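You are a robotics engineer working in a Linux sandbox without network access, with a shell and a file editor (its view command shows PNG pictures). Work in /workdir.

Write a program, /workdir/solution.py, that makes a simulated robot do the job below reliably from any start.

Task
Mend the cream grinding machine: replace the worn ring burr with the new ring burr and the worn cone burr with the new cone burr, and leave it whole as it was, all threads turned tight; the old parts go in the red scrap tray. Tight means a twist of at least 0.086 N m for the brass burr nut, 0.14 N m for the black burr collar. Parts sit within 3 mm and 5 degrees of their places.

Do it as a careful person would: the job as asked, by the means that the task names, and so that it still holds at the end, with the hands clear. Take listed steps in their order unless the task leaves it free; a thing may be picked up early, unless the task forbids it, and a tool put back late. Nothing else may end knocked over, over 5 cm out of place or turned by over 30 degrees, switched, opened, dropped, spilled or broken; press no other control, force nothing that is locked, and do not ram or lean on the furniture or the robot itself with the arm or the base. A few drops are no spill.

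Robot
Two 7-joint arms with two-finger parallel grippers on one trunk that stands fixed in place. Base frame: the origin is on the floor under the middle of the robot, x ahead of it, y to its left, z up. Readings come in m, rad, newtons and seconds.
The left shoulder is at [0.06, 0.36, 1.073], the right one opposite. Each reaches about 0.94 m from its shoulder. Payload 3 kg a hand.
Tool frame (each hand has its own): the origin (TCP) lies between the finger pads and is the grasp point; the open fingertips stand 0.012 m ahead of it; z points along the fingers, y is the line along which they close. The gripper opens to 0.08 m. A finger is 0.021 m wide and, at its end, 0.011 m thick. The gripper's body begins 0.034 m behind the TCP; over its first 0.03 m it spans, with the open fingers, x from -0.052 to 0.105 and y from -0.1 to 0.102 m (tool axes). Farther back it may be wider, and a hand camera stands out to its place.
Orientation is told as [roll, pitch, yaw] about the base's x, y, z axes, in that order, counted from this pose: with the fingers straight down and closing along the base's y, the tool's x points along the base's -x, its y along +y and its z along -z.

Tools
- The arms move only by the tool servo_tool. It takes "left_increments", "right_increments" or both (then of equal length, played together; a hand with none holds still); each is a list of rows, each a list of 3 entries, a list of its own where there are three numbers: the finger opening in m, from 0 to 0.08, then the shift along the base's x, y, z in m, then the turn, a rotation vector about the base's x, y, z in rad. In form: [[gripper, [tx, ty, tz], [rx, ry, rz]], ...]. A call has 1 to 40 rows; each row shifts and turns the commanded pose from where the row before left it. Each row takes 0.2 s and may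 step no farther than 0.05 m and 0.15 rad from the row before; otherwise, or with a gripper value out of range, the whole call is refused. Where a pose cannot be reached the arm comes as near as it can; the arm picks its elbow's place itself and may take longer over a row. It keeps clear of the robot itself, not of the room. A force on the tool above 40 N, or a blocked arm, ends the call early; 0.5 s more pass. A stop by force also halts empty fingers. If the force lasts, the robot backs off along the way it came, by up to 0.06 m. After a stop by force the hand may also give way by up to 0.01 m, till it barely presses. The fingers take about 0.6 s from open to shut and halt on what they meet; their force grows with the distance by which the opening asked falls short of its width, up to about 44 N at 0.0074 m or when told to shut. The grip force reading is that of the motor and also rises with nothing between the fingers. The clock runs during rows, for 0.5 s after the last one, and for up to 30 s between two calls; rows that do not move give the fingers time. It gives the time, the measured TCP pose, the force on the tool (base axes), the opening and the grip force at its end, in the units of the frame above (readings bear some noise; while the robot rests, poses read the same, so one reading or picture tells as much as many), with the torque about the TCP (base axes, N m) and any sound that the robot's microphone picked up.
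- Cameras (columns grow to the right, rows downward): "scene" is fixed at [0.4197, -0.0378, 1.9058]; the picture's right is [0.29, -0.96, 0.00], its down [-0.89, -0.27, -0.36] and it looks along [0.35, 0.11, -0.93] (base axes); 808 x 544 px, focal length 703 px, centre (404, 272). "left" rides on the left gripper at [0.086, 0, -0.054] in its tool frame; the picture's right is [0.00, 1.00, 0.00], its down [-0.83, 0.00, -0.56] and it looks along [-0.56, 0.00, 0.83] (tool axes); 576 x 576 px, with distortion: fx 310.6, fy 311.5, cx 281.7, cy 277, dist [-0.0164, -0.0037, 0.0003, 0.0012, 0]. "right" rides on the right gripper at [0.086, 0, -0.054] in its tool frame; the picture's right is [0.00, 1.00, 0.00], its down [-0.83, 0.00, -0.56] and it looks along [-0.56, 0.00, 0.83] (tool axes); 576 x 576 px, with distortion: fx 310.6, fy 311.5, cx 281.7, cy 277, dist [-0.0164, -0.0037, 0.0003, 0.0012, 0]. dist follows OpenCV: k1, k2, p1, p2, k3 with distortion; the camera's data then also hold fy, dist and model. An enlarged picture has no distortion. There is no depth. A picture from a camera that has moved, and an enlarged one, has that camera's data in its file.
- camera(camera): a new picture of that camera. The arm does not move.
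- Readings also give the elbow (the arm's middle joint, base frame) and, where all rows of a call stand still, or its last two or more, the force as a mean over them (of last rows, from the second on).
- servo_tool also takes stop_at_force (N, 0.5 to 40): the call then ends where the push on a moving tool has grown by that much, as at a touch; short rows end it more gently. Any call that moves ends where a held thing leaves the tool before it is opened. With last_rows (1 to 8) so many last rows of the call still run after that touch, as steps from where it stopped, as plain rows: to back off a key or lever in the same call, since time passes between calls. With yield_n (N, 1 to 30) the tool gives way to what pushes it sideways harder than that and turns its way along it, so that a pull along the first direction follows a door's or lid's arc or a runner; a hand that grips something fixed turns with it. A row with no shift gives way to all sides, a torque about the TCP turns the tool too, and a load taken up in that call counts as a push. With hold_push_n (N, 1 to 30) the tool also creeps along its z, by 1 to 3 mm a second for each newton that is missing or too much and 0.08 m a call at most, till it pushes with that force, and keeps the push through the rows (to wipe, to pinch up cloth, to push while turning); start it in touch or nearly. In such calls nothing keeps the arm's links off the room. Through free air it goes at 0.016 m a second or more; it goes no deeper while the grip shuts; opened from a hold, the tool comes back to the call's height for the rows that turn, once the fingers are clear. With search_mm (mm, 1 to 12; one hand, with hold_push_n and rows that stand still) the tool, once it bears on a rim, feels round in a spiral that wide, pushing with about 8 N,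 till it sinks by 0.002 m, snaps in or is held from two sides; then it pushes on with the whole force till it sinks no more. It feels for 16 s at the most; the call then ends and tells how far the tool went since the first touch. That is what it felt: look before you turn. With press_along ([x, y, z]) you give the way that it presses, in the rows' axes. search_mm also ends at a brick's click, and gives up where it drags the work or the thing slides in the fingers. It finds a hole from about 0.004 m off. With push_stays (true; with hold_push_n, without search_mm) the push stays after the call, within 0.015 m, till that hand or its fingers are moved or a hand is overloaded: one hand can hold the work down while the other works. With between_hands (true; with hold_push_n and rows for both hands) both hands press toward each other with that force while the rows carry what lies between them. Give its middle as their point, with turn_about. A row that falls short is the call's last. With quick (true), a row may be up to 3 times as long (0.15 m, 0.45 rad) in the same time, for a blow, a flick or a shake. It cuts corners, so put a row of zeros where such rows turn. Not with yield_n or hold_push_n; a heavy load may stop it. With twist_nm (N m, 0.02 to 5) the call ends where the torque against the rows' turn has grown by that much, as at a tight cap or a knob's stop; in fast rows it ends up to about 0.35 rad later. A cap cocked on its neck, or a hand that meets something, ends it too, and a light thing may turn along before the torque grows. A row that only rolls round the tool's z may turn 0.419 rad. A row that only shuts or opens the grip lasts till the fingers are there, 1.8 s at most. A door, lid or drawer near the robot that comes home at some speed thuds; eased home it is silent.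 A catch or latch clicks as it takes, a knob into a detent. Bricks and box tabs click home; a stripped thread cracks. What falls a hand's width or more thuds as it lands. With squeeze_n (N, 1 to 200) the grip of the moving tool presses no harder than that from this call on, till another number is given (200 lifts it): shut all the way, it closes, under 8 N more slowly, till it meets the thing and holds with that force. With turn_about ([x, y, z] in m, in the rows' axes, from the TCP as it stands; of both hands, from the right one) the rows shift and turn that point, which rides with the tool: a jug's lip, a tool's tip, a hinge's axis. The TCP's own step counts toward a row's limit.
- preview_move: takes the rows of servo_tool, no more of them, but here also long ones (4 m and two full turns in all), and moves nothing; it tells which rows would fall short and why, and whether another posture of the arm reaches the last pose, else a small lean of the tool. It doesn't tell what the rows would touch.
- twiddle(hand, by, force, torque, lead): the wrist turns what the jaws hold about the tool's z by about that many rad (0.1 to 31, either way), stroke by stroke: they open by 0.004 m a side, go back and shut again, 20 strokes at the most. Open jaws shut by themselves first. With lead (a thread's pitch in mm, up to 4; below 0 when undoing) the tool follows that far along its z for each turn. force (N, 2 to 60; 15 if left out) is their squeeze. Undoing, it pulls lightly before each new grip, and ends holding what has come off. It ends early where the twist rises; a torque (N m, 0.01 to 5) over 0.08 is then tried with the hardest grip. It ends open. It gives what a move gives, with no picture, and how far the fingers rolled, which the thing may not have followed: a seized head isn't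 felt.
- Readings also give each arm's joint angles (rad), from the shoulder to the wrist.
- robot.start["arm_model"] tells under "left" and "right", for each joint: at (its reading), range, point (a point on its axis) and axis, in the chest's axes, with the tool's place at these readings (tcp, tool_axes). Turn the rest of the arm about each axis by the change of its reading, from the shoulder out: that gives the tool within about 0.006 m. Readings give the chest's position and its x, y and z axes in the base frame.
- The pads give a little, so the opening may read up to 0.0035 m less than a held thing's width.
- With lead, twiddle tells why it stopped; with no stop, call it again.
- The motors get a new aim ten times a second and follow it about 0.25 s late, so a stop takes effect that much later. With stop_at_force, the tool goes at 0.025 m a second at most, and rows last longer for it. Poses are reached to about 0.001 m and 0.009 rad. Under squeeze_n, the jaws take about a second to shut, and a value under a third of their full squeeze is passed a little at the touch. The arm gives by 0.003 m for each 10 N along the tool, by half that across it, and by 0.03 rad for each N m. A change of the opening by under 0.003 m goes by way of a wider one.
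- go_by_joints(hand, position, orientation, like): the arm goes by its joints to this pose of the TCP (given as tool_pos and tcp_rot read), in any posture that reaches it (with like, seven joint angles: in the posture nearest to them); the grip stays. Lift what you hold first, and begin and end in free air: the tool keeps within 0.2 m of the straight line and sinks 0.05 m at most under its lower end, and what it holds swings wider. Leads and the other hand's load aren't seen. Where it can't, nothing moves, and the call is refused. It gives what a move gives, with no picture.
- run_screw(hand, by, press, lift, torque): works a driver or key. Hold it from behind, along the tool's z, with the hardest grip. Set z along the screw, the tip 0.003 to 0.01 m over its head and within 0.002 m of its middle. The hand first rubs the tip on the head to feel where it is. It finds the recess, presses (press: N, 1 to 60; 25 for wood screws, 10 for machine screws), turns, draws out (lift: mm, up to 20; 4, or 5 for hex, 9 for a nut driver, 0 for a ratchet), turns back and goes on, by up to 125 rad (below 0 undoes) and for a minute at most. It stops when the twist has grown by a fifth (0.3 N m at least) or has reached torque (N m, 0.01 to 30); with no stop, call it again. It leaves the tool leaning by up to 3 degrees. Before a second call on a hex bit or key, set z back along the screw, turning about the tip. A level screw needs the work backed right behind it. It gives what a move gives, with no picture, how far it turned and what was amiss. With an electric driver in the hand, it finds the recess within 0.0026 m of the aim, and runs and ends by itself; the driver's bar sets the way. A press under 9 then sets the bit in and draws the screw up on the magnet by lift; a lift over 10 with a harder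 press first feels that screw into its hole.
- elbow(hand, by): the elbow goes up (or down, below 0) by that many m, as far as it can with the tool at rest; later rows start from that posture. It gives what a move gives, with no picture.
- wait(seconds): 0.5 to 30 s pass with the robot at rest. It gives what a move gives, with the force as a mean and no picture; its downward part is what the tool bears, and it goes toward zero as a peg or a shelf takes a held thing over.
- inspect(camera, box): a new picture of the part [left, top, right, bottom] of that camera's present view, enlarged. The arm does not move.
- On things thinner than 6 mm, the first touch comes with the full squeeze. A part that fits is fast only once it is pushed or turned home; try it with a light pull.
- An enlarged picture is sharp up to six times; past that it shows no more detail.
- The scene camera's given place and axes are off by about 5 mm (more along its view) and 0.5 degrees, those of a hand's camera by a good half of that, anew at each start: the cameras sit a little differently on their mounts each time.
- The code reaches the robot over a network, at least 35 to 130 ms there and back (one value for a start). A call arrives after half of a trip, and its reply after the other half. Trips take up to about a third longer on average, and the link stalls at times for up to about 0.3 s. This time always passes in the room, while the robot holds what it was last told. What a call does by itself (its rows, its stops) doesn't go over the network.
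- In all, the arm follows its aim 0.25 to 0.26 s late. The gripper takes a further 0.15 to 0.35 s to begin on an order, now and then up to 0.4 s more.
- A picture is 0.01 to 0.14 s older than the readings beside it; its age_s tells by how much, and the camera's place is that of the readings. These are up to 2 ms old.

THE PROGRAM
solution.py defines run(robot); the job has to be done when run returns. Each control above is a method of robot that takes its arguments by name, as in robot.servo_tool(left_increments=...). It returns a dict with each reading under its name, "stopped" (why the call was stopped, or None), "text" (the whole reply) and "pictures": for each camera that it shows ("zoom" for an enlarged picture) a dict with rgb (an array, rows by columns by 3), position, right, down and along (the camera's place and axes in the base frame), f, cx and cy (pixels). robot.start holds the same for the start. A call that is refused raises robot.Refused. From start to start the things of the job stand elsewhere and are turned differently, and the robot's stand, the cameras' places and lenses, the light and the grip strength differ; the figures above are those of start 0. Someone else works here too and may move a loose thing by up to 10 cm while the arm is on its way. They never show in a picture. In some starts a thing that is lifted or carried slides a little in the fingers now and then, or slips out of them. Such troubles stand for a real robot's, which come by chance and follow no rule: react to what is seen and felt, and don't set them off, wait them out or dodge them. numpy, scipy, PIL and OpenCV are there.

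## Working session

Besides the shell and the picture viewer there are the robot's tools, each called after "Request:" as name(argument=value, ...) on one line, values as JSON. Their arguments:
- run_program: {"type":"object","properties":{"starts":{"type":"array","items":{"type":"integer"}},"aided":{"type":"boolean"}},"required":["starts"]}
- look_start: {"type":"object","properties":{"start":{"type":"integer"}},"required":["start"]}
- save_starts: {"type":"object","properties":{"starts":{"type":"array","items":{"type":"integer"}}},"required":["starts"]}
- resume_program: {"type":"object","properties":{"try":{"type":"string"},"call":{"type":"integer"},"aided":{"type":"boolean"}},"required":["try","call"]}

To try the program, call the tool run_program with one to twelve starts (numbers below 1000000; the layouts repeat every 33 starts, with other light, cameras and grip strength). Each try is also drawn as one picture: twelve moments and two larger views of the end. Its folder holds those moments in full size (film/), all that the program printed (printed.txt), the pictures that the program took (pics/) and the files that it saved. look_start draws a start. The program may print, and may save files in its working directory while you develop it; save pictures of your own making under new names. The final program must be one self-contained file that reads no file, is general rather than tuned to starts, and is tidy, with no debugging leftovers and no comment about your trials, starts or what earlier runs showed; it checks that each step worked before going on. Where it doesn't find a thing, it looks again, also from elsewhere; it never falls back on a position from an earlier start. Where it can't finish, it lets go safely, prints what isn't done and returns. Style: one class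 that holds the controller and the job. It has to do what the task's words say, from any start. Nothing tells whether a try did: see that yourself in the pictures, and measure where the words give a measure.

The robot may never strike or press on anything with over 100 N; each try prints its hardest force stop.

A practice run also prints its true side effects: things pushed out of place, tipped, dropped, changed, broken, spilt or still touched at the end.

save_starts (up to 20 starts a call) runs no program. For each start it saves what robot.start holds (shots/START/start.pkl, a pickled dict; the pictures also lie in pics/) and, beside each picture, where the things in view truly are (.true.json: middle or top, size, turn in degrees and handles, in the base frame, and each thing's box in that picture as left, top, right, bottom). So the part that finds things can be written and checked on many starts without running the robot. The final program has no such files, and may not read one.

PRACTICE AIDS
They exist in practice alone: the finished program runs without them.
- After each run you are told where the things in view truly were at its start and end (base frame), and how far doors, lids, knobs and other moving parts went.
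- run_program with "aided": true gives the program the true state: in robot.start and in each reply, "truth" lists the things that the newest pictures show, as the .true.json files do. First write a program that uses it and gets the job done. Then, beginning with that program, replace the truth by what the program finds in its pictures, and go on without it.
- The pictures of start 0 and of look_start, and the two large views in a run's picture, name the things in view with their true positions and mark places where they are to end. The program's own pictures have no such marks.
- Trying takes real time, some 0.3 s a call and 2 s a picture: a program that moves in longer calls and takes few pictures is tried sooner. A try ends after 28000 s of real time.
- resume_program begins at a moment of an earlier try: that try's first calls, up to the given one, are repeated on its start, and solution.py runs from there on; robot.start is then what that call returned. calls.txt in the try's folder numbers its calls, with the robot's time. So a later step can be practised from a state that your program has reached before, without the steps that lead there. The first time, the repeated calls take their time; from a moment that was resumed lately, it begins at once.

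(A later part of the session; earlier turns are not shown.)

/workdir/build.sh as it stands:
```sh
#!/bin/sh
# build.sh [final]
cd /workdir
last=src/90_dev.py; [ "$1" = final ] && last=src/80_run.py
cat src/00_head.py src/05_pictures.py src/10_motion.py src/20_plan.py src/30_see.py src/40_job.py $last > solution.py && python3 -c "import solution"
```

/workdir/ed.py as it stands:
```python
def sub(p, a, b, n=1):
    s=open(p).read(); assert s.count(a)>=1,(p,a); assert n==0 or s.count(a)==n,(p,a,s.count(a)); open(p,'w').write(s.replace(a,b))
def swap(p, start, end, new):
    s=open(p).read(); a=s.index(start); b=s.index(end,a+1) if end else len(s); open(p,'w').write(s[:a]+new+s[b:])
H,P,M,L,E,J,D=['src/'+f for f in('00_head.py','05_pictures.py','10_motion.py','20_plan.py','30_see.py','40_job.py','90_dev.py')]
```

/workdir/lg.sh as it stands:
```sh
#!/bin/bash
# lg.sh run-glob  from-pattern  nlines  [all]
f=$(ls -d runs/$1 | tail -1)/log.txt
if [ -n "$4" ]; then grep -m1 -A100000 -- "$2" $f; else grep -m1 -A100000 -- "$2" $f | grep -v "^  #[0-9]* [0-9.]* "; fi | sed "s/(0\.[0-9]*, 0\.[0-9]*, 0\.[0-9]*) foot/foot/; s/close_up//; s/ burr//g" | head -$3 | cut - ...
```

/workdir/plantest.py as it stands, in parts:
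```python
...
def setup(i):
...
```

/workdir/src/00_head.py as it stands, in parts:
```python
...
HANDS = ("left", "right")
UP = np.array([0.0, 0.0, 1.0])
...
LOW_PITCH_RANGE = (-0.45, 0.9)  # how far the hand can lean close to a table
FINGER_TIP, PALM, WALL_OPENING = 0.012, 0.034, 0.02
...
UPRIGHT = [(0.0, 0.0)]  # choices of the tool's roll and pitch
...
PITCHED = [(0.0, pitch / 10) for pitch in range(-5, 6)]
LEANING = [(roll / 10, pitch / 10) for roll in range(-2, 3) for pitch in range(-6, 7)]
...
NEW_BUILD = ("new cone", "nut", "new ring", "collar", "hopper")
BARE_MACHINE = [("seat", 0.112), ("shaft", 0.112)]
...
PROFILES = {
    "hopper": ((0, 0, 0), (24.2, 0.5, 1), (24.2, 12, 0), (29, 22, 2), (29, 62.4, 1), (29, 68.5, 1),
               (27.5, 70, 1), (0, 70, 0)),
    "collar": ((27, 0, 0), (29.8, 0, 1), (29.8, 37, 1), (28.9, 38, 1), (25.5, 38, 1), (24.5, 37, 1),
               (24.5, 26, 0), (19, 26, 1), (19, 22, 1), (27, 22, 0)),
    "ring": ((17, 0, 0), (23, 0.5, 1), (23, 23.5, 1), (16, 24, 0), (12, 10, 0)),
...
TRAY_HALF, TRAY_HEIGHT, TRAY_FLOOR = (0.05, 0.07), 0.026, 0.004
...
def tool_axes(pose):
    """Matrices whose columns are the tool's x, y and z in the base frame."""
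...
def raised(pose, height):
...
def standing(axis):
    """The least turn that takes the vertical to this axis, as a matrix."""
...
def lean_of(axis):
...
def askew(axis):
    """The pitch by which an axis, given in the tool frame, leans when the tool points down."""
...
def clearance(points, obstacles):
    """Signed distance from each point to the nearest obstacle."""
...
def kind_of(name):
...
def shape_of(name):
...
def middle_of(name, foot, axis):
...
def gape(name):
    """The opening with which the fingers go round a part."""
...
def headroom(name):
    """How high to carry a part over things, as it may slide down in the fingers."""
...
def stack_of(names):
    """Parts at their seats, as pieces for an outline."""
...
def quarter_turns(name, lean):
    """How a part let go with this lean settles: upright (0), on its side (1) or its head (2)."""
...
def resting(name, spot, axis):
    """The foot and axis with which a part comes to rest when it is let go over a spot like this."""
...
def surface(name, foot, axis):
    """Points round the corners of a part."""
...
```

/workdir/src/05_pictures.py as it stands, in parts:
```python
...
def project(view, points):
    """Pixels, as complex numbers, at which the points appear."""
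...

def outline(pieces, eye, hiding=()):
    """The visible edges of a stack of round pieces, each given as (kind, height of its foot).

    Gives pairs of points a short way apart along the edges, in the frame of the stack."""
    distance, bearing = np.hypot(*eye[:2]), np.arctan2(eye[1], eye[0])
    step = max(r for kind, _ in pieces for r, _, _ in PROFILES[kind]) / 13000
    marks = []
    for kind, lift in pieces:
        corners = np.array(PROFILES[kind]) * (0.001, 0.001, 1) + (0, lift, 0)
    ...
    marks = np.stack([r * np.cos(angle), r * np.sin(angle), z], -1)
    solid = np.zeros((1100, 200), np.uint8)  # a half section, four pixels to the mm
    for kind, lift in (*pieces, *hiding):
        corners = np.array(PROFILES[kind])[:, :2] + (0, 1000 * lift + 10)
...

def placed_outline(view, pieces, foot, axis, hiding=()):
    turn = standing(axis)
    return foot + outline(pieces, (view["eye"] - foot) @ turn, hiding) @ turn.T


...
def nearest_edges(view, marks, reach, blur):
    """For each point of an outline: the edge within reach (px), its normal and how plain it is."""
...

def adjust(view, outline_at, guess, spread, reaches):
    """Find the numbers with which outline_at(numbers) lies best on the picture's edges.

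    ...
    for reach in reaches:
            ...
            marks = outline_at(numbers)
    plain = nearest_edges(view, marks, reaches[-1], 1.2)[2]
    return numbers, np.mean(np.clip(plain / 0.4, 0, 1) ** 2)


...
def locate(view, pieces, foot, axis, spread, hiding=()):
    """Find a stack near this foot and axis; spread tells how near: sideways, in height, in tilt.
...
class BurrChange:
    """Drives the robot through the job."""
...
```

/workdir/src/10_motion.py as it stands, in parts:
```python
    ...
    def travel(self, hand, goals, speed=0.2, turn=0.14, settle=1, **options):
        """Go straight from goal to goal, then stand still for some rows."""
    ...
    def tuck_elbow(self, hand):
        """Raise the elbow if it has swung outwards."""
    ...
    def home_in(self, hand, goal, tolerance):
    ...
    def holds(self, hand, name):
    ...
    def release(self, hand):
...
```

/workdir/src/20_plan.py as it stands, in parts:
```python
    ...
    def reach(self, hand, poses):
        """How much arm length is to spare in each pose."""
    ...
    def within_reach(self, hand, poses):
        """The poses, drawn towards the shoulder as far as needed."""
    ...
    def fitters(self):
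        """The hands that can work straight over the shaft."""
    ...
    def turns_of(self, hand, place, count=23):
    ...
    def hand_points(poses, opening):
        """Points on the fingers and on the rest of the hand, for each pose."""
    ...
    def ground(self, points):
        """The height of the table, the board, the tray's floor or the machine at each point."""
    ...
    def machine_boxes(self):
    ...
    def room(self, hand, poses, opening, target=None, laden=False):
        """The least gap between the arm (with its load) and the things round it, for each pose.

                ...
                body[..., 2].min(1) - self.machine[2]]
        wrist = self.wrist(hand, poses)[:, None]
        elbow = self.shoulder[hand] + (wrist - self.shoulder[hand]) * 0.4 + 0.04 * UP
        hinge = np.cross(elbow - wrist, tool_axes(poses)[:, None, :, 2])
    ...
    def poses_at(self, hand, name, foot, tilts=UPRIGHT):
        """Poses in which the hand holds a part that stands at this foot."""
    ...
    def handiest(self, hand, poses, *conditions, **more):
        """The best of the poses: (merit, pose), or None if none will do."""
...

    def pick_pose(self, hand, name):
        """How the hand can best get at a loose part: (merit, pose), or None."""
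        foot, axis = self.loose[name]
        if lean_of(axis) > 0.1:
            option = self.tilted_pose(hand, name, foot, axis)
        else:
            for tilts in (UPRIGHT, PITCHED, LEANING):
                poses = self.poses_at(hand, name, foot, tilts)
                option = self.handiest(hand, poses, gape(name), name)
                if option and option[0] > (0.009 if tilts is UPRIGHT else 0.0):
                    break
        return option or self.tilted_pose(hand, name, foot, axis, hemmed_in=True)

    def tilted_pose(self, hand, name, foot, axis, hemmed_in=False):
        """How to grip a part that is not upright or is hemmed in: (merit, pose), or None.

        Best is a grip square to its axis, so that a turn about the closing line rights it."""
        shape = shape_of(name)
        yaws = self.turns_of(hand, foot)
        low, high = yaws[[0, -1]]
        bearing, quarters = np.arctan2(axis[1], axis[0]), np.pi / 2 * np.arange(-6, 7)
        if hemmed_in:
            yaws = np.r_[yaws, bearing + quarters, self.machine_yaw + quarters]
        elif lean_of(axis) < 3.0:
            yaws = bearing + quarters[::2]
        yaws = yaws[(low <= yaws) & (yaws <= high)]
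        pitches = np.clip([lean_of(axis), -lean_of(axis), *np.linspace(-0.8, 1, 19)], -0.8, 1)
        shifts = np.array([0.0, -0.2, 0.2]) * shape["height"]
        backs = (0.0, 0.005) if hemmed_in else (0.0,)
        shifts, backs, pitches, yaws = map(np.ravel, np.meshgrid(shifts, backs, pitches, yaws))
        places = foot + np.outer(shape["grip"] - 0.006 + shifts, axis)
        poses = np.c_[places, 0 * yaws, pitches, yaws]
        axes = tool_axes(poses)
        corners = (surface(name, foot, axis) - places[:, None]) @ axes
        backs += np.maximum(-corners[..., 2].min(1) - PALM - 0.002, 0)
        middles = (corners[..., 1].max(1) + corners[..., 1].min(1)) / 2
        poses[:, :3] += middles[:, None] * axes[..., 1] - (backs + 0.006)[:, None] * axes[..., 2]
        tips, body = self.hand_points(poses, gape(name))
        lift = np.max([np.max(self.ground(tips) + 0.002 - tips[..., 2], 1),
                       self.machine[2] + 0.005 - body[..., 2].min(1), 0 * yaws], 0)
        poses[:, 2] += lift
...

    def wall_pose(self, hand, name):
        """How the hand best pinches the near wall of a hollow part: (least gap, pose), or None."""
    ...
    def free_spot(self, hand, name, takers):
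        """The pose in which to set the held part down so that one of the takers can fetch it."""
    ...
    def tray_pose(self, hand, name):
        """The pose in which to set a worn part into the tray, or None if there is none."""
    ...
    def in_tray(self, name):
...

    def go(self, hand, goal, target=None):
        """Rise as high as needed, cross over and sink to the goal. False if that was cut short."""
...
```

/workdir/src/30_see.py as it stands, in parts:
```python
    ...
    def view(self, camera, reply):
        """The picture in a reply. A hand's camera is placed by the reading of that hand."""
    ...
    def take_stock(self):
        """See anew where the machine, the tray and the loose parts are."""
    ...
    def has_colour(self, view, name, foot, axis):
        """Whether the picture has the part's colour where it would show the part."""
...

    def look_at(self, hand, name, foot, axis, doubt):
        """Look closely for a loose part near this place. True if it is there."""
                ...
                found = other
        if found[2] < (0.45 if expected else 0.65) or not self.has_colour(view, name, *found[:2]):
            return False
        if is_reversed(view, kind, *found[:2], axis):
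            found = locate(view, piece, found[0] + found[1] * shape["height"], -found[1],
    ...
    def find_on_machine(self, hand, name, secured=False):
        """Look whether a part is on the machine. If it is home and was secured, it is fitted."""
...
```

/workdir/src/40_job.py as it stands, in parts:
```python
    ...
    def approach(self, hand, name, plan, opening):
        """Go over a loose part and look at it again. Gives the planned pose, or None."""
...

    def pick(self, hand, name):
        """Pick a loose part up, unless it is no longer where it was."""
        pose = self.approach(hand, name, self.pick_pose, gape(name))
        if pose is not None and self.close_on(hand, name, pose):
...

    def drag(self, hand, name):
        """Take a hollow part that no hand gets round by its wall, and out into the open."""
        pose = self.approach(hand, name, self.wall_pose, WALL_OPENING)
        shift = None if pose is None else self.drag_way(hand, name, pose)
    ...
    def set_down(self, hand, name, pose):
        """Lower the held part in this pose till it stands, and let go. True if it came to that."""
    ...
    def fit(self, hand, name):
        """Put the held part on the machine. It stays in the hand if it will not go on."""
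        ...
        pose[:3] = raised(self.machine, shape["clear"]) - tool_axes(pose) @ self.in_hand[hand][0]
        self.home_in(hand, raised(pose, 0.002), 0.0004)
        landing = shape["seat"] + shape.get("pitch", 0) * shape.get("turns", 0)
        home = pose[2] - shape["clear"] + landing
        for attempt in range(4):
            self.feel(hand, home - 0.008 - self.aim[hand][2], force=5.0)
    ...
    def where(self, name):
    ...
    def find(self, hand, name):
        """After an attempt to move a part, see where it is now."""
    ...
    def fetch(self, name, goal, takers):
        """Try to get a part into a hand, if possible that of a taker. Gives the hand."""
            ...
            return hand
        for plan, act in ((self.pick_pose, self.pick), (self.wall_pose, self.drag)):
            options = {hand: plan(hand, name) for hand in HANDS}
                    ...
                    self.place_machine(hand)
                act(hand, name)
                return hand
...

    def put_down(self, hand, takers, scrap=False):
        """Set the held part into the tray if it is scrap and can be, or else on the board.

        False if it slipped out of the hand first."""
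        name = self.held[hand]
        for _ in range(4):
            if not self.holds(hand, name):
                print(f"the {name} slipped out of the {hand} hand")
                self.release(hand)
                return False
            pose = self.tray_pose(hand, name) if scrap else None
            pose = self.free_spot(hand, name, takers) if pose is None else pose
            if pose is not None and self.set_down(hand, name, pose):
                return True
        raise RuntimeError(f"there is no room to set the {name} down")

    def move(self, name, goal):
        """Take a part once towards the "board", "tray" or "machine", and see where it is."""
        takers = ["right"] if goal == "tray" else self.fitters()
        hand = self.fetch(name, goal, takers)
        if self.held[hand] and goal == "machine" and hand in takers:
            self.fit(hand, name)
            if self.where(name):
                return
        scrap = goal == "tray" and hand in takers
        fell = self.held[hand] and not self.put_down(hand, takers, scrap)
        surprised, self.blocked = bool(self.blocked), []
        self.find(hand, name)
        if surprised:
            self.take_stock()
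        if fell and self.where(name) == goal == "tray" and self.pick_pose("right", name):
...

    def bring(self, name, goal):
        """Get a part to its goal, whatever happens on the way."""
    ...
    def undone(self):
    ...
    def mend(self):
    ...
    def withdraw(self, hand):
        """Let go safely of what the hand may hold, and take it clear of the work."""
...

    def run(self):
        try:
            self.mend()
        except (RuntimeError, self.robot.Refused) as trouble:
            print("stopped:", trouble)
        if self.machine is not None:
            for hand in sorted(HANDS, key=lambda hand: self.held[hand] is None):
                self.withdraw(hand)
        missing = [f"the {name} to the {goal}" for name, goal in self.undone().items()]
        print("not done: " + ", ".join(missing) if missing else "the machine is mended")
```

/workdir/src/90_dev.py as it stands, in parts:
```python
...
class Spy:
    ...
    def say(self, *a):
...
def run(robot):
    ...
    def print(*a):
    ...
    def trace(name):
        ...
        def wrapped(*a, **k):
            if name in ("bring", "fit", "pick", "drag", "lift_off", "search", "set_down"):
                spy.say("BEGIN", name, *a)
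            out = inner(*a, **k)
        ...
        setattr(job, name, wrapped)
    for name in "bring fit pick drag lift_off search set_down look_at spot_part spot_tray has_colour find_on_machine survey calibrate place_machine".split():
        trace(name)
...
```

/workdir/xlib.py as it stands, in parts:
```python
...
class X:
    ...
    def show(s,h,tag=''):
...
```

```bash
cd /workdir && cat slips.py; ls runs/027_start346; python3 slips.py 2>&1 | tail -70 | cut -c1-170
```

```text
import glob,re,sys,numpy as np
for f in sorted(glob.glob('runs/0[012]*/log.txt')):
    if f[5:8] in ('026',) or f[5:8]<'012': continue
    L=open(f).read().split('\n'); t='\n'.join(L)
    m=re.search(r'-> survey \[\] None \[ *(\S+) +(\S+) +([0-9.]+)',t)
    if not m: continue
    M=np.array([float(x) for x in m.groups()])
    for i,l in enumerate(L):
        if 'held thing left' in l:
            g=re.match(r' +#(\d+) \S+ (\S+) (.) n(\d+) p\[(.*?)\]',l); row=re.search(r'in row (\d+)',l)
            p=np.array([float(x) for x in g.group(5).split(',')])
            name=[x for x in L[i:i+40] if 'slipped' in x][:1]
            nm=name[0][8:].split(' slipped')[0] if name else '?'
            tr=[x for x in L[i:i+150] if re.search(r"\('(\w+ )*%s[ \w]*', \["%nm.split()[-1],x)][:1]
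            tt=re.search(r"\('[^']*', \[(.*?)\], ([0-9.]+), (\d+)\)",tr[0]) if tr else None
            land=(np.round(np.array([float(x) for x in tt.group(1).split(',')])-M,3).tolist(),tt.group(3)) if tt else ''
            print(f[5:-8],nm,g.group(2)[-22:],f'row {row.group(1) if row else "?"}/{g.group(4)}',np.round(p-M,3),'->',land)
calls.txt
film
film.png
index.jsonl
log.txt
pics
printed.txt
solution.py
015_start105 new ring fit>go row 2/13 [-0.088  0.157  0.057] -> ([-0.091, 0.156, 0.012], '0')
015_start111 nut fetch>pick row 4/4 [-0.101  0.11   0.044] -> ([-0.1, 0.113, 0.008], '0')
015_start131 nut put_down>set_down>go row 7/33 [-0.013  0.022  0.185] -> ([-0.013, 0.035, 0.12], '180')
017_start131 ? fetch>lift_off>feel row 9/9 [0.    0.    0.188] -> ([-0.0, 0.0, 0.136], '0')
017_start159 worn cone put_down>set_down>go row 7/9 [ 0.051 -0.119  0.203] -> ([0.018, -0.044, 0.124], '0')
017_start159 hopper fit>go row 8/12 [-0.051 -0.13   0.215] -> ([-0.067, -0.168, 0.031], '0')
021_start176 ? se_on>grip>set_fingers row 1/1 [-0.118  0.165  0.026] -> ([-0.0, -0.001, 0.181], '0')
021_start219 hopper put_down>set_down>go row 7/7 [-0.053 -0.144  0.224] -> ([-0.082, -0.175, 0.029], '90')
021_start219 nut fit>go row 8/15 [ 0.072 -0.107  0.175] -> ([0.052, -0.141, 0.008], '180')
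022_start3 ? fetch>lift_off>feel row 12/12 [ 0.    -0.     0.193] -> ([-0.0, -0.001, 0.124], '0')
022_start7 hopper put_down>set_down>go row 7/7 [-0.062 -0.172  0.074] -> ([-0.08, -0.171, 0.03], '90')
023_start219 ? ve>fetch>lift_off>feel row 12/12 [0.    0.    0.192] -> ([0.0, 0.0, 0.124], '0')
023_start219 hopper move>fit>go row 8/11 [-0.05  -0.131  0.225] -> ([-0.069, -0.159, 0.031], '0')
023_start237 hopper e>put_down>set_down>go row 7/7 [-0.065 -0.167  0.233] -> ([-0.05, -0.163, 0.031], '0')
024_start289 hopper e>put_down>set_down>go row 13/15 [-0.076 -0.168  0.108] -> ([-0.078, -0.166, 0.031], '0')
027_start341 new ring move>fetch>pick row 4/4 [-0.024  0.239  0.053] -> 
```

```bash
cd /workdir && cat > /tmp/e.py <<'EOF'
from ed import *
# share of an outline that is seen
sub(P,'''def adjust(view,''','''def share_seen(view, marks, reach):
    """How much of an outline has a plain edge within reach (px)."""
    return np.mean(np.clip(nearest_edges(view, marks, reach, 1.2)[2] / 0.4, 0, 1) ** 2)


def adjust(view,''')
sub(P,'''    plain = nearest_edges(view, marks, reaches[-1], 1.2)[2]
    return numbers, np.mean(np.clip(plain / 0.4, 0, 1) ** 2)
''','''    return numbers, share_seen(view, marks, reaches[-1])
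''')
sub(E,'''    def look_at(self, hand,''','''    def is_mistaken(self, view, name, foot, axis):
        """Whether a part can't be here: it would be in the machine, or hide edges that show."""
        if clearance(surface(name, foot, axis), self.machine_boxes()).min() < -0.004:
            return True
        offset = middle_of(name, foot, axis) - self.machine
        if np.hypot(*offset[:2]) > 0.008 or abs(axis[2]) < 0.94:
            return False
        pieces = BARE_MACHINE + stack_of(self.fitted)
        part = (kind_of(name), offset[2] - shape_of(name)["height"] / 2)
        base = locate(view, pieces, self.machine, UP, (0.001, 0.0003, 0.0001))[0]
        every, shown = (placed_outline(view, pieces, base, UP, hiding) for hiding in ((), [part]))
        hidden = every[~np.isin(project(view, every[:, 0]), project(view, shown[:, 0]))]
        return len(hidden) > 20 and share_seen(view, hidden, 3.0) > 0.55

    def look_at(self, hand,''')
sub(E,'''        if found[2] < (0.45 if expected else 0.65) or not self.has_colour(view, name, *found[:2]):
            return False
''','''        if found[2] < (0.45 if expected else 0.65) or not self.has_colour(view, name, *found[:2]) \\
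                or self.is_mistaken(view, name, *found[:2]):
            return False
''')
sub(E,'''            if found[0][2] > home[2] - 0.003 \\
                    and (found[2] > 0.8 or self.has_colour(view, name, *found[:2])):
                sightings.append(found)
                if found[2] > 0.8:
                    break
        foot, axis, seen = max(sightings, key=lambda found: found[2], default=(home, UP, 0.0))
        self.perched.pop(name, None)
        if seen < 0.58:
            return self.look_at(hand, name, raised(self.machine, 0.115), UP, 0.018)
''','''            if found[2] > 0.58 and found[0][2] > home[2] - 0.003 \\
                    and (found[2] > 0.8 or self.has_colour(view, name, *found[:2])) \\
                    and not self.is_mistaken(view, name, *found[:2]):
                sightings.append(found)
                if found[2] > 0.8:
                    break
        self.perched.pop(name, None)
        if not sightings:
            return self.look_at(hand, name, raised(self.machine, 0.115), UP, 0.018)
        foot, axis, _ = max(sightings, key=lambda found: found[2])
''')
# the way of the pads as they shut
sub(L,'''        wrist = self.wrist(hand, poses)[:, None]
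''','''        if target:  # nothing else may come between the pads
            swept = [self.hand_points(poses, opening - 0.005 * k)[0] for k in range(1, 5)]
            gaps.append(clearance(np.hstack(swept), higher).min(1) + 0.002)
        wrist = self.wrist(hand, poses)[:, None]
''')
swap(L,'    def go(self',None,'''    def way(self, hand, goal):
        """Poses that lead from where the hand is to over the goal, as high as needed."""
        start, load = self.aim[hand], self.held[hand]
        opening = max(self.opening[hand], self.now[hand + "_width"])
        share = np.linspace(0, 1, 25)
        progress = share * np.linalg.norm((goal - start) * [1, 1, 0, 0.1, 0.1, 0.1])
        at_ends = self.room(hand, np.array([start, goal]), opening, laden=bool(load))
        needed = np.minimum(at_ends[0] + 0.3 * progress, at_ends[1] + 0.3 * progress[::-1])
        needed = np.minimum(needed - 0.001, headroom(load) if load else 0.018)
        ceiling = self.machine[2] + 0.45
        for level in np.arange(min(start[2], goal[2], ceiling - 0.01), ceiling, 0.01):
            ends = np.array([start, goal])
            ends[:, 2] = np.maximum(ends[:, 2], level)
            ends = self.within_reach(hand, ends)
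            line = ends[0] + np.outer(share, ends[1] - ends[0])
            way = self.within_reach(hand, line)
            if np.all(self.room(hand, way, opening, laden=bool(load)) >= needed):
                break
        gone = share * np.hypot(*(goal - start)[:2])
        for slope in (0.8, 1.5, 3.0) if load else ():  # a part is carried low where it can be
            heights = np.minimum(start[2] + slope * gone, goal[2] + slope * gone[::-1])
            lower = self.within_reach(hand, raised(way, np.minimum(heights - way[:, 2], 0)))
            if np.all(self.room(hand, lower, opening, laden=True) >= needed):
                way = lower
                break
        return ends if np.allclose(way, line, atol=0.001) else way[::2]

    def go(self, hand, goal):
        """Rise, cross over and sink to the goal. False if that was cut short or a part was lost."""
        other, load = HANDS[hand == "left"], self.held[hand]
        if load and not self.holds(hand, load):
            return False
        if np.linalg.norm(self.aim[other][:3] - self.rest[other][:3]) > 0.02 \\
                and goal is not self.rest[hand]:
            self.go(other, self.rest[other])
        self.tuck_elbow(hand)
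        way = self.way(hand, goal)
        if load is None:
            return self.travel(hand, [*way, goal], speed=0.22, settle=2) is None
        stop = self.travel(hand, way, 0.15, settle=0) or self.travel(hand, goal, 0.06, settle=2)
        return stop is None and self.holds(hand, load)
''')
sub(J,'''        self.home_in(hand, raised(pose, 0.002), 0.0004)
''','''        self.home_in(hand, raised(pose, 0.002), 0.0004)
        if not self.holds(hand, name):
            return
''')
swap(J,'    def put_down(','    def bring(','''    def put_down(self, hand, takers, scrap=False):
        """Set the held part into the tray if it is scrap and can be, or else on the board."""
        name = self.held[hand]
        for _ in range(4):
            if not self.holds(hand, name):
                print(f"the {name} slipped out of the {hand} hand")
                self.release(hand)
                return
            pose = self.tray_pose(hand, name) if scrap else None
            pose = self.free_spot(hand, name, takers) if pose is None else pose
            if pose is not None and self.set_down(hand, name, pose):
                return
        raise RuntimeError(f"there is no room to set the {name} down")

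    def move(self, name, goal):
        """Take a part once towards the "board", "tray" or "machine", and see where it is."""
        takers = ["right"] if goal == "tray" else self.fitters()
        hand = self.fetch(name, goal, takers)
        if self.held[hand] and goal == "machine" and hand in takers:
            self.fit(hand, name)
            if self.where(name):
                return
        if self.held[hand]:
            self.put_down(hand, takers, scrap=goal == "tray" and hand in takers)
        surprised, self.blocked = bool(self.blocked), []
        self.find(hand, name)
        if surprised:
            self.take_stock()

''')
swap(J,'    def run(self):',None,'''    def run(self):
        try:
            self.mend()
            checked = True
        except (RuntimeError, self.robot.Refused) as trouble:
            print("stopped:", trouble)
            checked = False
        if self.machine is not None:
            for hand in sorted(HANDS, key=lambda hand: self.held[hand] is None):
                self.withdraw(hand)
        missing = ", ".join(f"the {name} to the {goal}" for name, goal in self.undone().items())
        print("the machine is mended" if checked and not missing else
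              "not done: " + (missing or "the last look over the work"))
''')
EOF
python3 /tmp/e.py; grep -n "self.go(" src/*.py | grep -c target; sh build.sh; cat cover.py; cat plantest.py | head -60
```

```text
0
import sys,time,numpy as np,solution as S,plantest
lay,name,kind=int(sys.argv[1]),sys.argv[2],sys.argv[3]
j=plantest.setup(lay); j.loose={}; j.fitted=['new cone']
R=S.shape_of(name)['radius']; t0=time.time(); n=0
axis={'up':S.UP,'down':-S.UP,'x':np.array([1.,0,0]),'y':np.array([0,1.,0]),'d':np.array([.7071,.7071,0])}[kind]
print(lay,name,kind,j.machine)
for x in np.arange(0.102,-0.125,-0.0125):
    row=''
    for y in np.arange(0.1,-0.105,-0.0125):
        spot=j.machine+(x,y,0); spot[2]=j.ground(spot)
        if spot[2]>0.8 or S.clearance(S.raised(spot,0.008),[o for o in j.obstacles((name,)) if o[-1]>spot[2]+0.001])<R-0.001: row+=' #'; continue
        j.loose[name]=S.resting(name,spot,axis); n+=1
        order=S.HANDS if y>0 else S.HANDS[::-1]
        o=j.pick_pose(order[0],name) or j.pick_pose(order[1],name)
        row+=' .' if not o else ' o' if o[1][4]<0.65 else ' s'
        j.loose={}
    print(f'{x:6.3f}',row,flush=True)
print((time.time()-t0)/n)
import pickle, json, time, sys, numpy as np, solution as S
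np.set_printoptions(precision=3,suppress=True,linewidth=200)
class R: Refused=Exception
TRUE = {"hopper": "bean hopper", "collar": "black burr collar", "new ring": "new ring burr", "new cone": "new cone burr"}
def setup(i):
    r=R(); r.start=pickle.load(open(f'shots/{i}/start.pkl','rb'))
    T={}
    for c in ['scene','left','right']:
        for t in json.load(open(f'shots/{i}/pics/000_{c}.true.json'))['things']: T[t['name']]=t
    j=S.BurrChange(r)
    foot=lambda n: np.r_[T[TRUE[n]]['centre'][:2],T[TRUE[n]]['foot_top_z'][0]]
    j.machine=foot('collar')-0.114*S.UP; j.tray=np.array(T['scrap']['top'])-0.004*S.UP
    j.board=j.machine+(0.02,0,0)
    for n in('new ring','new cone'):
        t=T[TRUE[n]]
        if t['tilt']>3:
            a=np.radians(t['tilt']); axis=np.array([-np.sin(a),0,np.cos(a)])
            j.loose[n]=(np.array(t['centre'])-0.012*axis,axis)
        else: j.loose[n]=(foot(n),S.UP)
    return j
def hold(j,h,n):
    j.held[h]=n; j.in_hand[h]=(np.array([0,0,S.shape_of(n)['grip']]),np.array([0,0,-1.]))
if __name__=='__main__':
  for i in (map(int,sys.argv[1:]) if len(sys.argv)>1 else range(33)):
    j=setup(i)
    t0=time.time(); out=[]
    f=j.fitters(); h=f[-1]
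    for n in reversed(S.OLD_BUILD):
        j.fitted.remove(n); hold(j,h,n)
        if n.startswith('worn'):
            if h!='right':
                p=j.free_spot(h,n,['right']); out.append(('stage',(p-np.r_[j.machine,0,0,0])[[0,1,5]].round(2).tolist()))
            hold(j,'right',n)
            p=j.tray_pose('right',n); ref=j.tray
        else: p=j.free_spot(h,n,f); ref=j.machine
        if p is None: out.append((n,None)); continue
        j.loose[n]=(np.r_[p[:2],j.ground(p[:3])],S.UP); out.append((n,(p-np.r_[ref,0,0,0])[[0,1,3,4,5]].round(3).tolist()))
    o2=[]
    for n in S.NEW_BUILD:
        o={hh:j.pick_pose(hh,n) for hh in S.HANDS}
        o2.append((n,{k[0]:(round(float(v[0]),3),v[1][3:5].round(1).tolist()) for k,v in o.items() if v}))
        if not any(o[hh] for hh in f) and any(o.values()):
            hh=[k for k in o if o[k]][0]; hold(j,hh,n); p=j.free_spot(hh,n,f)
            j.loose[n]=(np.r_[p[:2],j.ground(p[:3])],S.UP)
            o={hh:j.pick_pose(hh,n) for hh in f}
            o2.append(('over',(p[:2]-j.machine[:2]).round(2).tolist(),{k[0]:(round(float(v[0]),3),v[1][3:5].round(1).tolist()) for k,v in o.items() if v}))
        j.loose.pop(n); j.fitted.append(n)
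    print(i,j.machine[:2],f,f'{time.time()-t0:.1f}s',[o for o in out if o[0].startswith(("worn","stage")) or o[1] is None],'\n     ',[o for o in o2 if o[0] in('new cone','new ring','over') or not o[1]],flush=True)
```

```bash
cd /workdir && cat > t31.py <<'EOF'
import sys, glob, idx, off, numpy as np, solution as S, pickle, base64, collections
from multiprocessing import Pool
def job(r):
    j=object.__new__(S.BurrChange); j.__dict__.update(pickle.loads(base64.b64decode(r['state']))); return j
def one(a):
    run,k=a
    v,r=off.view(run,k); j=job(r); fitted=r['build']
    if tuple(fitted)!=S.NEW_BUILD[:len(fitted)] or len(fitted)==5: return
    name=S.NEW_BUILD[len(fitted)]
    j.loose.pop(name,None); j.perched.pop(name,None)
    j.look_at_machine=lambda *a: v; j.close_up=lambda *a: v
    ok=j.find_on_machine(r['hand'],name,True)
    return name,'find' if 'find_on' in r['tag'] else 'place',j.where(name),run,k,[np.round(x,3).tolist() for x in (j.loose[name][0]-j.machine,j.loose[name][1])] if name in j.loose else ''
jobs=[]
for run in sorted(glob.glob('runs/'+sys.argv[1])):
    for r in idx.load(run):
        if 'look_at_machine' in r['tag']: jobs.append((run[5:],r['k']))
with Pool(2) as p: out=[x for x in p.map(one,jobs,4) if x]
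print(sorted(collections.Counter((a,b,str(c)) for a,b,c,*_ in out).items()))
for x in out:
    if (x[1]=='place')!=(x[2] is None) or x[2] not in (None,'machine'): print(x)
EOF
time python3 t31.py '02[47]_*' 2>&1 | grep -v Warn | cut -c1-900
```

```text
[(('collar', 'find', 'machine'), 21), (('collar', 'place', 'None'), 21), (('hopper', 'find', 'machine'), 21), (('hopper', 'place', 'None'), 24), (('new cone', 'find', 'None'), 3), (('new cone', 'find', 'machine'), 23), (('new cone', 'place', 'None'), 28), (('new cone', 'place', 'housing'), 1), (('new cone', 'place', 'shaft'), 2), (('new ring', 'find', 'None'), 19), (('new ring', 'find', 'machine'), 21), (('new ring', 'find', 'shaft'), 5), (('new ring', 'place', 'None'), 35), (('new ring', 'place', 'shaft'), 8), (('nut', 'find', 'machine'), 23), (('nut', 'place', 'None'), 31)]
('new cone', 'place', 'shaft', '024_start273', 39, '')
('new cone', 'find', None, '024_start279', 41, '')
('new cone', 'place', 'shaft', '024_start283', 50, '')
('new cone', 'place', 'housing', '027_start335', 42, [[-0.01, 0.002, 0.123], [0.37, -0.413, 0.832]])
('new ring', 'find', None, '027_start341', 53, '')
('new ring', 'find', None, '027_start341', 54, '')
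('new ring', 'place', 'shaft', '027_start341', 56, '')
('new ring', 'find', None, '027_start341', 58, '')
('new ring', 'find', None, '027_start341', 63, '')
('new ring', 'find', None, '027_start341', 64, '')
('new ring', 'place', 'shaft', '027_start341', 66, '')
('new ring', 'find', None, '027_start341', 70, '')
('new ring', 'place', 'shaft', '027_start341', 72, '')
('new ring', 'find', None, '027_start341', 75, '')
('new ring', 'find', None, '027_start341', 80, '')
('new ring', 'find', None, '027_start341', 81, '')
('new ring', 'find', None, '027_start341', 82, '')
('new ring', 'find', None, '027_start341', 83, '')
('new ring', 'place', 'shaft', '027_start341', 85, '')
('new ring', 'find', None, '027_start341', 88, '')
('new cone', 'find', None, '027_start350', 49, '')
('new cone', 'find', None, '027_start350', 50, '')
('new ring', 'find', None, '027_start357', 64, '')
('new ring', 'find', None, '027_start357', 65, '')
('new ring', 'find', 'shaft', '027_start357', 70, '')
('new ring', 'place', 'shaft', '027_start357', 72, '')
('new ring', 'find', 'shaft', '027_start357', 75, '')
('new ring', 'place', 'shaft', '027_start357', 77, '')
('new ring', 'find', 'shaft', '027_start357', 80, '')
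('new ring', 'find', 'shaft', '027_start357', 81, '')
('new ring', 'find', 'shaft', '027_start357', 82, '')
('new ring', 'find', None, '027_start357', 83, '')
('new ring', 'place', 'shaft', '027_start357', 85, '')
('new ring', 'find', None, '027_start357', 88, '')
('new ring', 'place', 'shaft', '027_start357', 90, '')
('new ring', 'find', None, '027_start357', 93, '')
('new ring', 'find', None, '027_start357', 98, '')
('new ring', 'find', None, '027_start357', 99, '')
real	6m29.715s
user	12m4.379s
sys	0m15.340s
```

```bash
cd /workdir && cat > t32.py <<'EOF'
import sys, glob, idx, off, numpy as np, solution as S, pickle, base64
def job(r):
    j=object.__new__(S.BurrChange); j.__dict__.update(pickle.loads(base64.b64decode(r['state']))); return j
plain=S.BurrChange.is_mistaken
ss=S.share_seen
def mist(self,view,name,foot,axis):
    got=[]
    def spy(v,m,reach):
        x=ss(v,m,reach)
        if reach==3.0: got.append((len(m),round(x,2)))
        return x
    S.share_seen=spy
    out=plain(self,view,name,foot,axis); S.share_seen=ss
    print('    ',name,(foot-self.machine).round(4),'lean',round(np.degrees(S.lean_of(axis))),got[-1:],out, 'seen', sys._getframe(1).f_locals['found'][2].round(2))
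    return out
S.BurrChange.is_mistaken=mist
for a in sys.argv[1:]:
    run,k=a.split(':'); v,r=off.view(run,int(k)); j=job(r); name=S.NEW_BUILD[len(r['build'])]
    j.loose.pop(name,None); j.perched.pop(name,None)
    j.look_at_machine=lambda *a: v; j.close_up=lambda *a: v
    print(a); print('  ',j.find_on_machine(r['hand'],name,True), j.where(name))
EOF
python3 t32.py 024_start273:39 024_start283:50 024_start279:41 027_start335:42 027_start341:56 027_start341:66 027_start357:70 027_start357:72 027_start357:81 2>&1 | grep -v Warn
```

```text
024_start273:39
     new cone [-0.01    0.001   0.1227] lean 17 [] False seen 0.7
   True shaft
024_start283:50
     new cone [-0.0064  0.0074  0.1215] lean 12 [] False seen 0.59
   True shaft
024_start279:41
   False None
027_start335:42
     new cone [-0.0099  0.0019  0.1225] lean 34 [] False seen 0.68
   True housing
027_start341:56
     new ring [-0.0001  0.0007  0.119 ] lean 21 [] False seen 0.72
   True shaft
027_start341:66
     new ring [-0.      0.0008  0.1185] lean 21 [] False seen 0.71
   True shaft
027_start357:70
     new ring [0.0012 0.0007 0.1181] lean 22 [] False seen 0.7
   True shaft
027_start357:72
     new ring [0.0008 0.0011 0.1177] lean 20 [] False seen 0.72
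   True shaft
027_start357:81
     new ring [0.0013 0.0008 0.118 ] lean 22 [] False seen 0.71
   True shaft
```

```bash
cd /workdir && cat > /tmp/e.py <<'EOF'
from ed import *
sub(P,'''def outline(pieces, eye, hiding=()):''','''def is_hidden(points, eye, pieces):
    """Which of the points a stack of round pieces hides from the eye, all in the stack's frame."""
    solid = np.zeros((1100, 200), np.uint8)  # a half section, four pixels to the mm
    for kind, lift in pieces:
        corners = np.array(PROFILES[kind])[:, :2] + (0, 1000 * lift + 10)
        cv2.fillPoly(solid, [np.round(corners * 4).astype(np.int32)], 1)
    solid = cv2.erode(solid, np.ones((3, 3), np.uint8))
    towards = (eye - points) / np.linalg.norm(eye - points, axis=1, keepdims=True)
    way = points[:, None] + towards[:, None] * np.arange(0.001, 0.09, 0.001)[:, None]
    rows = np.clip(np.round(way[..., 2] * 4000 + 40).astype(int), 0, 1099)
    columns = np.minimum(np.round(np.hypot(way[..., 0], way[..., 1]) * 4000).astype(int), 199)
    return solid[rows, columns].any(1)


def outline(pieces, eye, hiding=()):''')
swap(P,'''    solid = np.zeros((1100, 200), np.uint8)  # a half section, four pixels to the mm
    for kind, lift in (*pieces''','''

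def placed_outline''','''    return marks[~is_hidden(marks[:, 0], eye, (*pieces, *hiding))]
''')
swap(E,'''        offset = middle_of(name, foot, axis) - self.machine
''','''
    def look_at(self''','''        if np.linalg.norm(foot - raised(self.machine, 0.13)) > 0.06:
            return False
        pieces, turn = BARE_MACHINE + stack_of(self.fitted), standing(axis)
        base = locate(view, pieces, self.machine, UP, (0.001, 0.0003, 0.0001))[0]
        marks = placed_outline(view, pieces, base, UP)
        hidden = marks[is_hidden((marks[:, 0] - foot) @ turn, (view["eye"] - foot) @ turn,
                                 [(kind_of(name), 0.0)])]
        return len(hidden) > 20 and share_seen(view, hidden, 3.0) > 0.55
''')
EOF
python3 /tmp/e.py; sh build.sh; python3 t32.py 024_start273:39 024_start283:50 024_start279:41 027_start335:42 027_start341:56 027_start341:66 027_start357:70 027_start357:72 027_start357:81 027_start350:49 027_start350:50 2>&1 | grep -v Warn; W=200 bash lg.sh 024_start279 "PIC 41 " 24
```

```text
024_start273:39
     new cone [-0.01    0.001   0.1227] lean 17 [(112, np.float64(0.83))] True seen 0.7
   False None
024_start283:50
     new cone [-0.0064  0.0074  0.1215] lean 12 [(95, np.float64(0.87))] True seen 0.59
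     new cone [0.0148 0.0457 0.1199] lean 91 [] True seen 0.73
   False None
024_start279:41
   False None
027_start335:42
     new cone [-0.0099  0.0019  0.1225] lean 34 [(99, np.float64(0.85))] True seen 0.68
   False None
027_start341:56
     new ring [-0.0001  0.0007  0.119 ] lean 21 [(194, np.float64(0.87))] True seen 0.72
     new ring [-0.0053 -0.0047  0.1097] lean 3 [(228, np.float64(0.87))] True seen 0.69
   False None
027_start341:66
     new ring [-0.      0.0008  0.1185] lean 21 [(193, np.float64(0.85))] True seen 0.71
     new ring [-0.0053 -0.005   0.1103] lean 4 [(233, np.float64(0.88))] True seen 0.69
   False None
027_start357:70
     new ring [0.0012 0.0007 0.1181] lean 22 [(187, np.float64(0.89))] True seen 0.7
     new ring [-0.0045 -0.0038  0.1079] lean 1 [] True seen 0.76
   False None
027_start357:72
     new ring [0.0008 0.0011 0.1177] lean 20 [(189, np.float64(0.9))] True seen 0.72
     new ring [-0.0046 -0.0037  0.1086] lean 1 [(198, np.float64(0.9))] True seen 0.77
   False None
027_start357:81
     new ring [0.0013 0.0008 0.118 ] lean 22 [(186, np.float64(0.89))] True seen 0.71
     new ring [-0.0043 -0.0039  0.1076] lean 1 [] True seen 0.74
   False None
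027_start350:49
     new cone [-0.0024  0.0051  0.1297] lean 13 [(177, np.float64(0.82))] True seen 0.6
   False None
027_start350:50
   False None
  #211 PIC 41 right zoom move>find>find_on_machine>look_at_machine>
      locate ['cone'] foot [0.7124 0.0097 0.8672] moved [-0.4 -0.6  0.2] lean 0.8 seen 0.69 [('worn cone', [0.713, 0.01, 0.879], 0.867, 0)]
    -> has_colour ['worn cone'] True
      locate ['cone'] foot [0.7117 0.0097 0.8701] moved [-1.2 -0.6 -4.9] lean 10.6 seen 0.57 [('worn cone', [0.713, 0.01, 0.879], 0.867, 0)]
    -> has_colour ['worn cone'] True
      locate ['cone'] foot [0.7112 0.0093 0.8713] moved [ -1.7  -1.  -11.7] lean 8.7 seen 0.57 [('worn cone', [0.713, 0.01, 0.879], 0.867, 0)]
    -> has_colour ['worn cone'] True
      locate ['cone'] foot [0.7091 0.0084 0.8848] moved [-3.7 -1.9 -6.2] lean 4.8 seen 0.4 [('worn cone', [0.713, 0.01, 0.879], 0.867, 0)]
    -> has_colour ['worn cone'] True
      locate ['cone'] foot [0.7086 0.0152 0.8948] moved [-4.3  5.  -4.2] lean 6.4 seen 0.32 [('worn cone', [0.713, 0.01, 0.879], 0.867, 0)]
    -> has_colour ['worn cone'] True
    -> find_on_machine ['right', 'worn cone'] True
BEGIN lift_off right worn cone
BEGIN set_down right worn cone [ 0.8087 -0.209   0.782   0.      0.      1.4603]
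  #223 PIC 42 right zoom move>put_down>set_down>look_in_hand>
      locate ['cone'] foot [ 0.8093 -0.208   0.7954] moved [ 0.1  1.1 -0.9] lean 0.8 seen 0.91 [('worn cone', [0.809, -0.208, 0.808], 0.796, 1)]
  #228 PIC 43 right zoom move>find>look_at>
      locate ['cone'] foot [ 0.8085 -0.2104  0.7563] moved [-0.2 -1.4  0.3] lean 1.4 seen 0.73 [('worn cone', [0.809, -0.209, 0.768], 0.756, 0)]
    -> has_colour ['worn cone'] True
      locate ['cone'] foot [ 0.8085 -0.2105  0.7564] moved [-0.  -0.1  0. ] lean 1.6 seen 0.72 [('worn cone', [0.809, -0.209, 0.768], 0.756, 0)]
    -> has_colour ['worn cone'] True
      locate ['cone'] foot [ 0.8086 -0.2097  0.756 ] moved [0.  0.7 0. ] lean 0.0 seen 0.73 [('worn cone', [0.809, -0.209, 0.768], 0.756, 0)]
    -> look_at ['right', 'worn cone'] True
BEGIN bring new cone machine
```

```bash
cd /workdir && cat > cover2.py <<'EOF'
import sys,time,numpy as np,solution as S,plantest
lay=int(sys.argv[1])
j=plantest.setup(lay); j.loose={}; j.fitted=[]
for name in sys.argv[2].split(','):
  name=name.replace('_',' '); sh=S.shape_of(name); R=sh['radius']
  for kind,axis in {'up':S.UP,'down':-S.UP,'x':np.array([1.,0,0]),'y':np.array([0,1.,0])}.items():
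    t0=time.time(); row=''
    for side,(k,sgn) in {'front':(0,-1),'left':(1,1),'in-front':(0,-1),'in-left':(1,1),'in-back':(0,1)}.items():
        row+=' '+side+':'
        for gap in (0.0,0.002,0.005,0.01):
            ext=sh['height']/2 if axis[k] else R
            off=np.zeros(3); off[k]=sgn*(S.TRAY_HALF[k]+ext+gap if 'in' not in side else S.TRAY_HALF[k]-0.004-ext-gap)
            spot=j.tray+off; spot[2]=j.ground(spot)
            j.loose={name:S.resting(name,spot,axis)}
            o=j.pick_pose('right',name)
            row+=('o' if o else 'w' if j.wall_pose('right',name) else '.')
    print(name,kind,row,round(time.time()-t0),flush=True)
EOF
(python3 cover2.py 0 nut,collar > c1.out &  python3 cover2.py 2 nut,worn_cone > c2.out; wait); cat c1.out c2.out; python3 -c "
import plantest
for i in (0,2): print(plantest.setup(i).machine)"
```

```text
nut up  front:.ooo left:..oo in-front:oooo in-left:..oo in-back:.ooo 11
nut down  front:.ooo left:.... in-front:..oo in-left:.... in-back:.ooo 15
nut x  front:.ooo left:.... in-front:oooo in-left:.... in-back:.ooo 8
nut y  front:.ooo left:.... in-front:oooo in-left:.... in-back:.ooo 12
collar up  front:oooo left:oooo in-front:oooo in-left:..oo in-back:oooo 20
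collar down  front:oooo left:.ooo in-front:oooo in-left:oooo in-back:oooo 7
collar x  front:oooo left:...o in-front:oooo in-left:oooo in-back:oooo 4
collar y  front:oooo left:oooo in-front:oooo in-left:oooo in-back:oooo 8
nut up  front:.ooo left:..oo in-front:oooo in-left:..oo in-back:.ooo 11
nut down  front:.ooo left:.... in-front:..oo in-left:.... in-back:.ooo 11
nut x  front:.ooo left:.... in-front:oooo in-left:.... in-back:.ooo 8
nut y  front:.ooo left:.... in-front:oooo in-left:.... in-back:.ooo 14
worn cone up  front:oooo left:oooo in-front:oooo in-left:oooo in-back:oooo 3
worn cone down  front:oooo left:.... in-front:oooo in-left:...o in-back:oooo 8
worn cone x  front:o.oo left:...o in-front:oooo in-left:...o in-back:.ooo 4
worn cone y  front:oooo left:.... in-front:oooo in-left:.... in-back:oooo 9
[0.763 0.06  0.752]
[0.763 0.06  0.752]
```

```bash
cd /workdir && cat > /tmp/e.py <<'EOF'
from ed import *
swap(L,'    def pick_pose(','    def wall_pose(','''    def pick_pose(self, hand, name):
        """How the hand can best get at a loose part: (merit, pose), or None."""
        foot, axis = self.loose[name]
        if lean_of(axis) > 0.1:
            return self.tilted_pose(hand, name, foot, axis)
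        for tilts in (UPRIGHT, PITCHED, LEANING):
            option = self.handiest(hand, self.poses_at(hand, name, foot, tilts), gape(name), name)
            if option and option[0] > (0.009 if tilts is UPRIGHT else 0.0):
                break
        return option

    def awkward_pose(self, hand, name):
        """Like pick_pose, with any grip that will hold, for a part that is hemmed in."""
        return self.tilted_pose(hand, name, *self.loose[name], hemmed_in=True)

    def tilted_pose(self, hand, name, foot, axis, hemmed_in=False):
        """How to grip a part that is not upright or is hemmed in: (merit, pose), or None.

        Best is a grip square to its axis, so that a turn about the closing line rights it."""
        shape = shape_of(name)
        yaws = self.turns_of(hand, foot)
        low, high = yaws[[0, -1]]
        bearing, quarters = np.arctan2(axis[1], axis[0]), np.pi / 2 * np.arange(-6, 7)
        offsets, rolls = [0j], [0.0]  # an offset goes along the tool's x and, imaginary, its z
        if hemmed_in:
            offsets, rolls = [0, -0.005j, -0.004, 0.004], [0.0, -0.2, 0.2]
            yaws = np.r_[yaws, bearing + quarters, self.machine_yaw + quarters]
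        elif lean_of(axis) < 3.0:
            yaws = bearing + quarters[::2]
        pitches = np.clip([lean_of(axis), -lean_of(axis), *np.linspace(-0.8, 1, 19)], -0.8, 1)
        shifts, offsets, *turns = map(np.ravel, np.meshgrid(
            np.array([0.0, -0.2, 0.2]) * shape["height"], offsets, rolls, pitches,
            yaws[(low <= yaws) & (yaws <= high)]))
        poses = np.c_[(foot + np.outer(shape["grip"] - 0.006 + shifts, axis), *turns)]
        near = self.reach(hand, poses) > -0.015
        if not near.any():
            return None
        poses, shifts, offsets = poses[near], shifts[near], offsets[near]
        axes = tool_axes(poses)
        corners = (surface(name, foot, axis) - poses[:, None, :3]) @ axes
        offsets -= 1j * np.maximum(-corners[..., 2].min(1) - PALM - 0.002, 0)
        middles = (corners[..., 1].max(1) + corners[..., 1].min(1)) / 2
        poses[:, :3] += np.sum(axes * np.c_[offsets.real, middles, offsets.imag - 0.006][:, None], 2)
        tips, body = self.hand_points(poses, gape(name))
        lift = np.maximum(np.max(self.ground(tips) + 0.002 - tips[..., 2], 1),
                          self.machine[2] + 0.005 - body[..., 2].min(1)).clip(0)
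        poses[:, 2] += lift
        spine = foot + np.outer(np.arange(0.001, shape["height"] - 0.0015, 0.001), axis)
        spine = np.abs((spine - poses[:, None, :3]) @ axes)
        covered = 0.001 * np.sum((spine[..., 0] < 0.0095) & (spine[..., 2] < 0.011), 1)
        held_axis = axis @ axes
        lean, slant = askew(held_axis), np.abs(held_axis[:, 1])
        remains = np.abs(lean + np.clip(-lean, *LOW_PITCH_RANGE))
        remains = np.arccos(np.cos(remains) * np.hypot(held_axis[:, 0], held_axis[:, 2]) / 1.0001)
        cost = 0.012 * np.abs(lean) + 0.004 * (np.abs(lean) > 0.01) + 0.03 * remains \\
            + 0.03 * quarter_turns(name, remains) + lift + 2 * np.abs(offsets) \\
            + 0.5 * np.abs(shifts) + 0.1 * slant * (1 - slant) + 0.03 * np.abs(poses[:, 3]) \\
            + 3 * np.maximum(0.008 - covered, 0)
        unfit = (np.ptp(corners[..., 1], axis=1) > gape(name) - 0.008) | (covered < 0.003) \\
            | (slant > (0.8 if "bore" in shape else 1.1))
        return self.handiest(hand, poses, gape(name), name, cost=np.where(unfit, np.inf, cost))

    def in_the_way(self, name):
        """Another loose part that helps to keep both hands from this one, or None."""
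        parts = self.loose
        others = [other for other in parts if other != name and not self.in_tray(other)
                  and any(self.pick_pose(hand, other) for hand in HANDS)]
        others.sort(key=lambda other: np.linalg.norm(parts[other][0] - parts[name][0]))
        for group in (g for count in (1, 2, 3) for g in itertools.combinations(others[:3], count)):
            self.loose = {other: parts[other] for other in parts if other not in group}
            free = any(self.pick_pose(h, name) or self.awkward_pose(h, name) for h in HANDS)
            self.loose = parts
            if free:
                return group[0]
        return None

''')
sub(J,'''    def pick(self, hand, name):
        """Pick a loose part up, unless it is no longer where it was."""
        pose = self.approach(hand, name, self.pick_pose, gape(name))''','''    def pick(self, hand, name, plan):
        """Pick a loose part up, unless it is no longer where it was."""
        pose = self.approach(hand, name, plan, gape(name))''')
sub(J,'''    def drag(self, hand, name):''','''    def drag(self, hand, name, plan):''')
sub(J,'''self.approach(hand, name, self.wall_pose, WALL_OPENING)''','''self.approach(hand, name, plan, WALL_OPENING)''')
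sub(J,'''        for plan, act in ((self.pick_pose, self.pick), (self.wall_pose, self.drag)):''','''        for plan, act in ((self.pick_pose, self.pick), (self.wall_pose, self.drag),
                          (self.awkward_pose, self.pick)):''')
sub(J,'''                act(hand, name)''','''                act(hand, name, plan)''')
sub(D,'''spy.say("BEGIN", name, *a)''','''spy.say("BEGIN", name, *[getattr(x, "__name__", x) for x in a])''')
sub(D,'''has_colour find_on''','''has_colour is_mistaken find_on''')
sub('cover2.py','''o=j.pick_pose('right',name)
''','''o=j.pick_pose('right',name) or j.awkward_pose('right',name)
''')
sub('cover.py','''o=j.pick_pose(order[0],name) or j.pick_pose(order[1],name)''','''o=j.pick_pose(order[0],name) or j.pick_pose(order[1],name) or j.awkward_pose(order[0],name) or j.awkward_pose(order[1],name)''')
EOF
python3 /tmp/e.py; sh build.sh; (python3 cover2.py 0 nut,collar > c1.out &  python3 cover2.py 1 nut,worn_cone > c2.out; wait); cat c1.out c2.out; python3 -c "
import plantest
for i in (0,1): print(plantest.setup(i).machine)"
```

```text
nut up  front:oooo left:oooo in-front:oooo in-left:oooo in-back:.ooo 23
nut down  front:oooo left:.ooo in-front:oooo in-left:oooo in-back:.ooo 29
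nut x  front:oooo left:.ooo in-front:oooo in-left:oooo in-back:.ooo 21
nut y  front:oooo left:oooo in-front:oooo in-left:oooo in-back:.ooo 37
collar up  front:oooo left:oooo in-front:oooo in-left:oooo in-back:oooo 12
collar down  front:oooo left:oooo in-front:oooo in-left:oooo in-back:oooo 12
collar x  front:oooo left:oooo in-front:oooo in-left:oooo in-back:oooo 14
collar y  front:oooo left:oooo in-front:oooo in-left:oooo in-back:oooo 32
nut up  front:oooo left:oooo in-front:oooo in-left:oooo in-back:oooo 42
nut down  front:oooo left:oooo in-front:oooo in-left:oooo in-back:oooo 45
nut x  front:oooo left:oooo in-front:oooo in-left:oooo in-back:oooo 39
nut y  front:oooo left:oooo in-front:oooo in-left:oooo in-back:oooo 47
worn cone up  front:oooo left:oooo in-front:oooo in-left:oooo in-back:oooo 0
worn cone down  front:oooo left:oooo in-front:oooo in-left:oooo in-back:oooo 9
worn cone x  front:oooo left:oooo in-front:oooo in-left:oooo in-back:oooo 30
worn cone y  front:oooo left:oooo in-front:oooo in-left:oooo in-back:oooo 49
[0.763 0.06  0.752]
[0.713 0.01  0.752]
```

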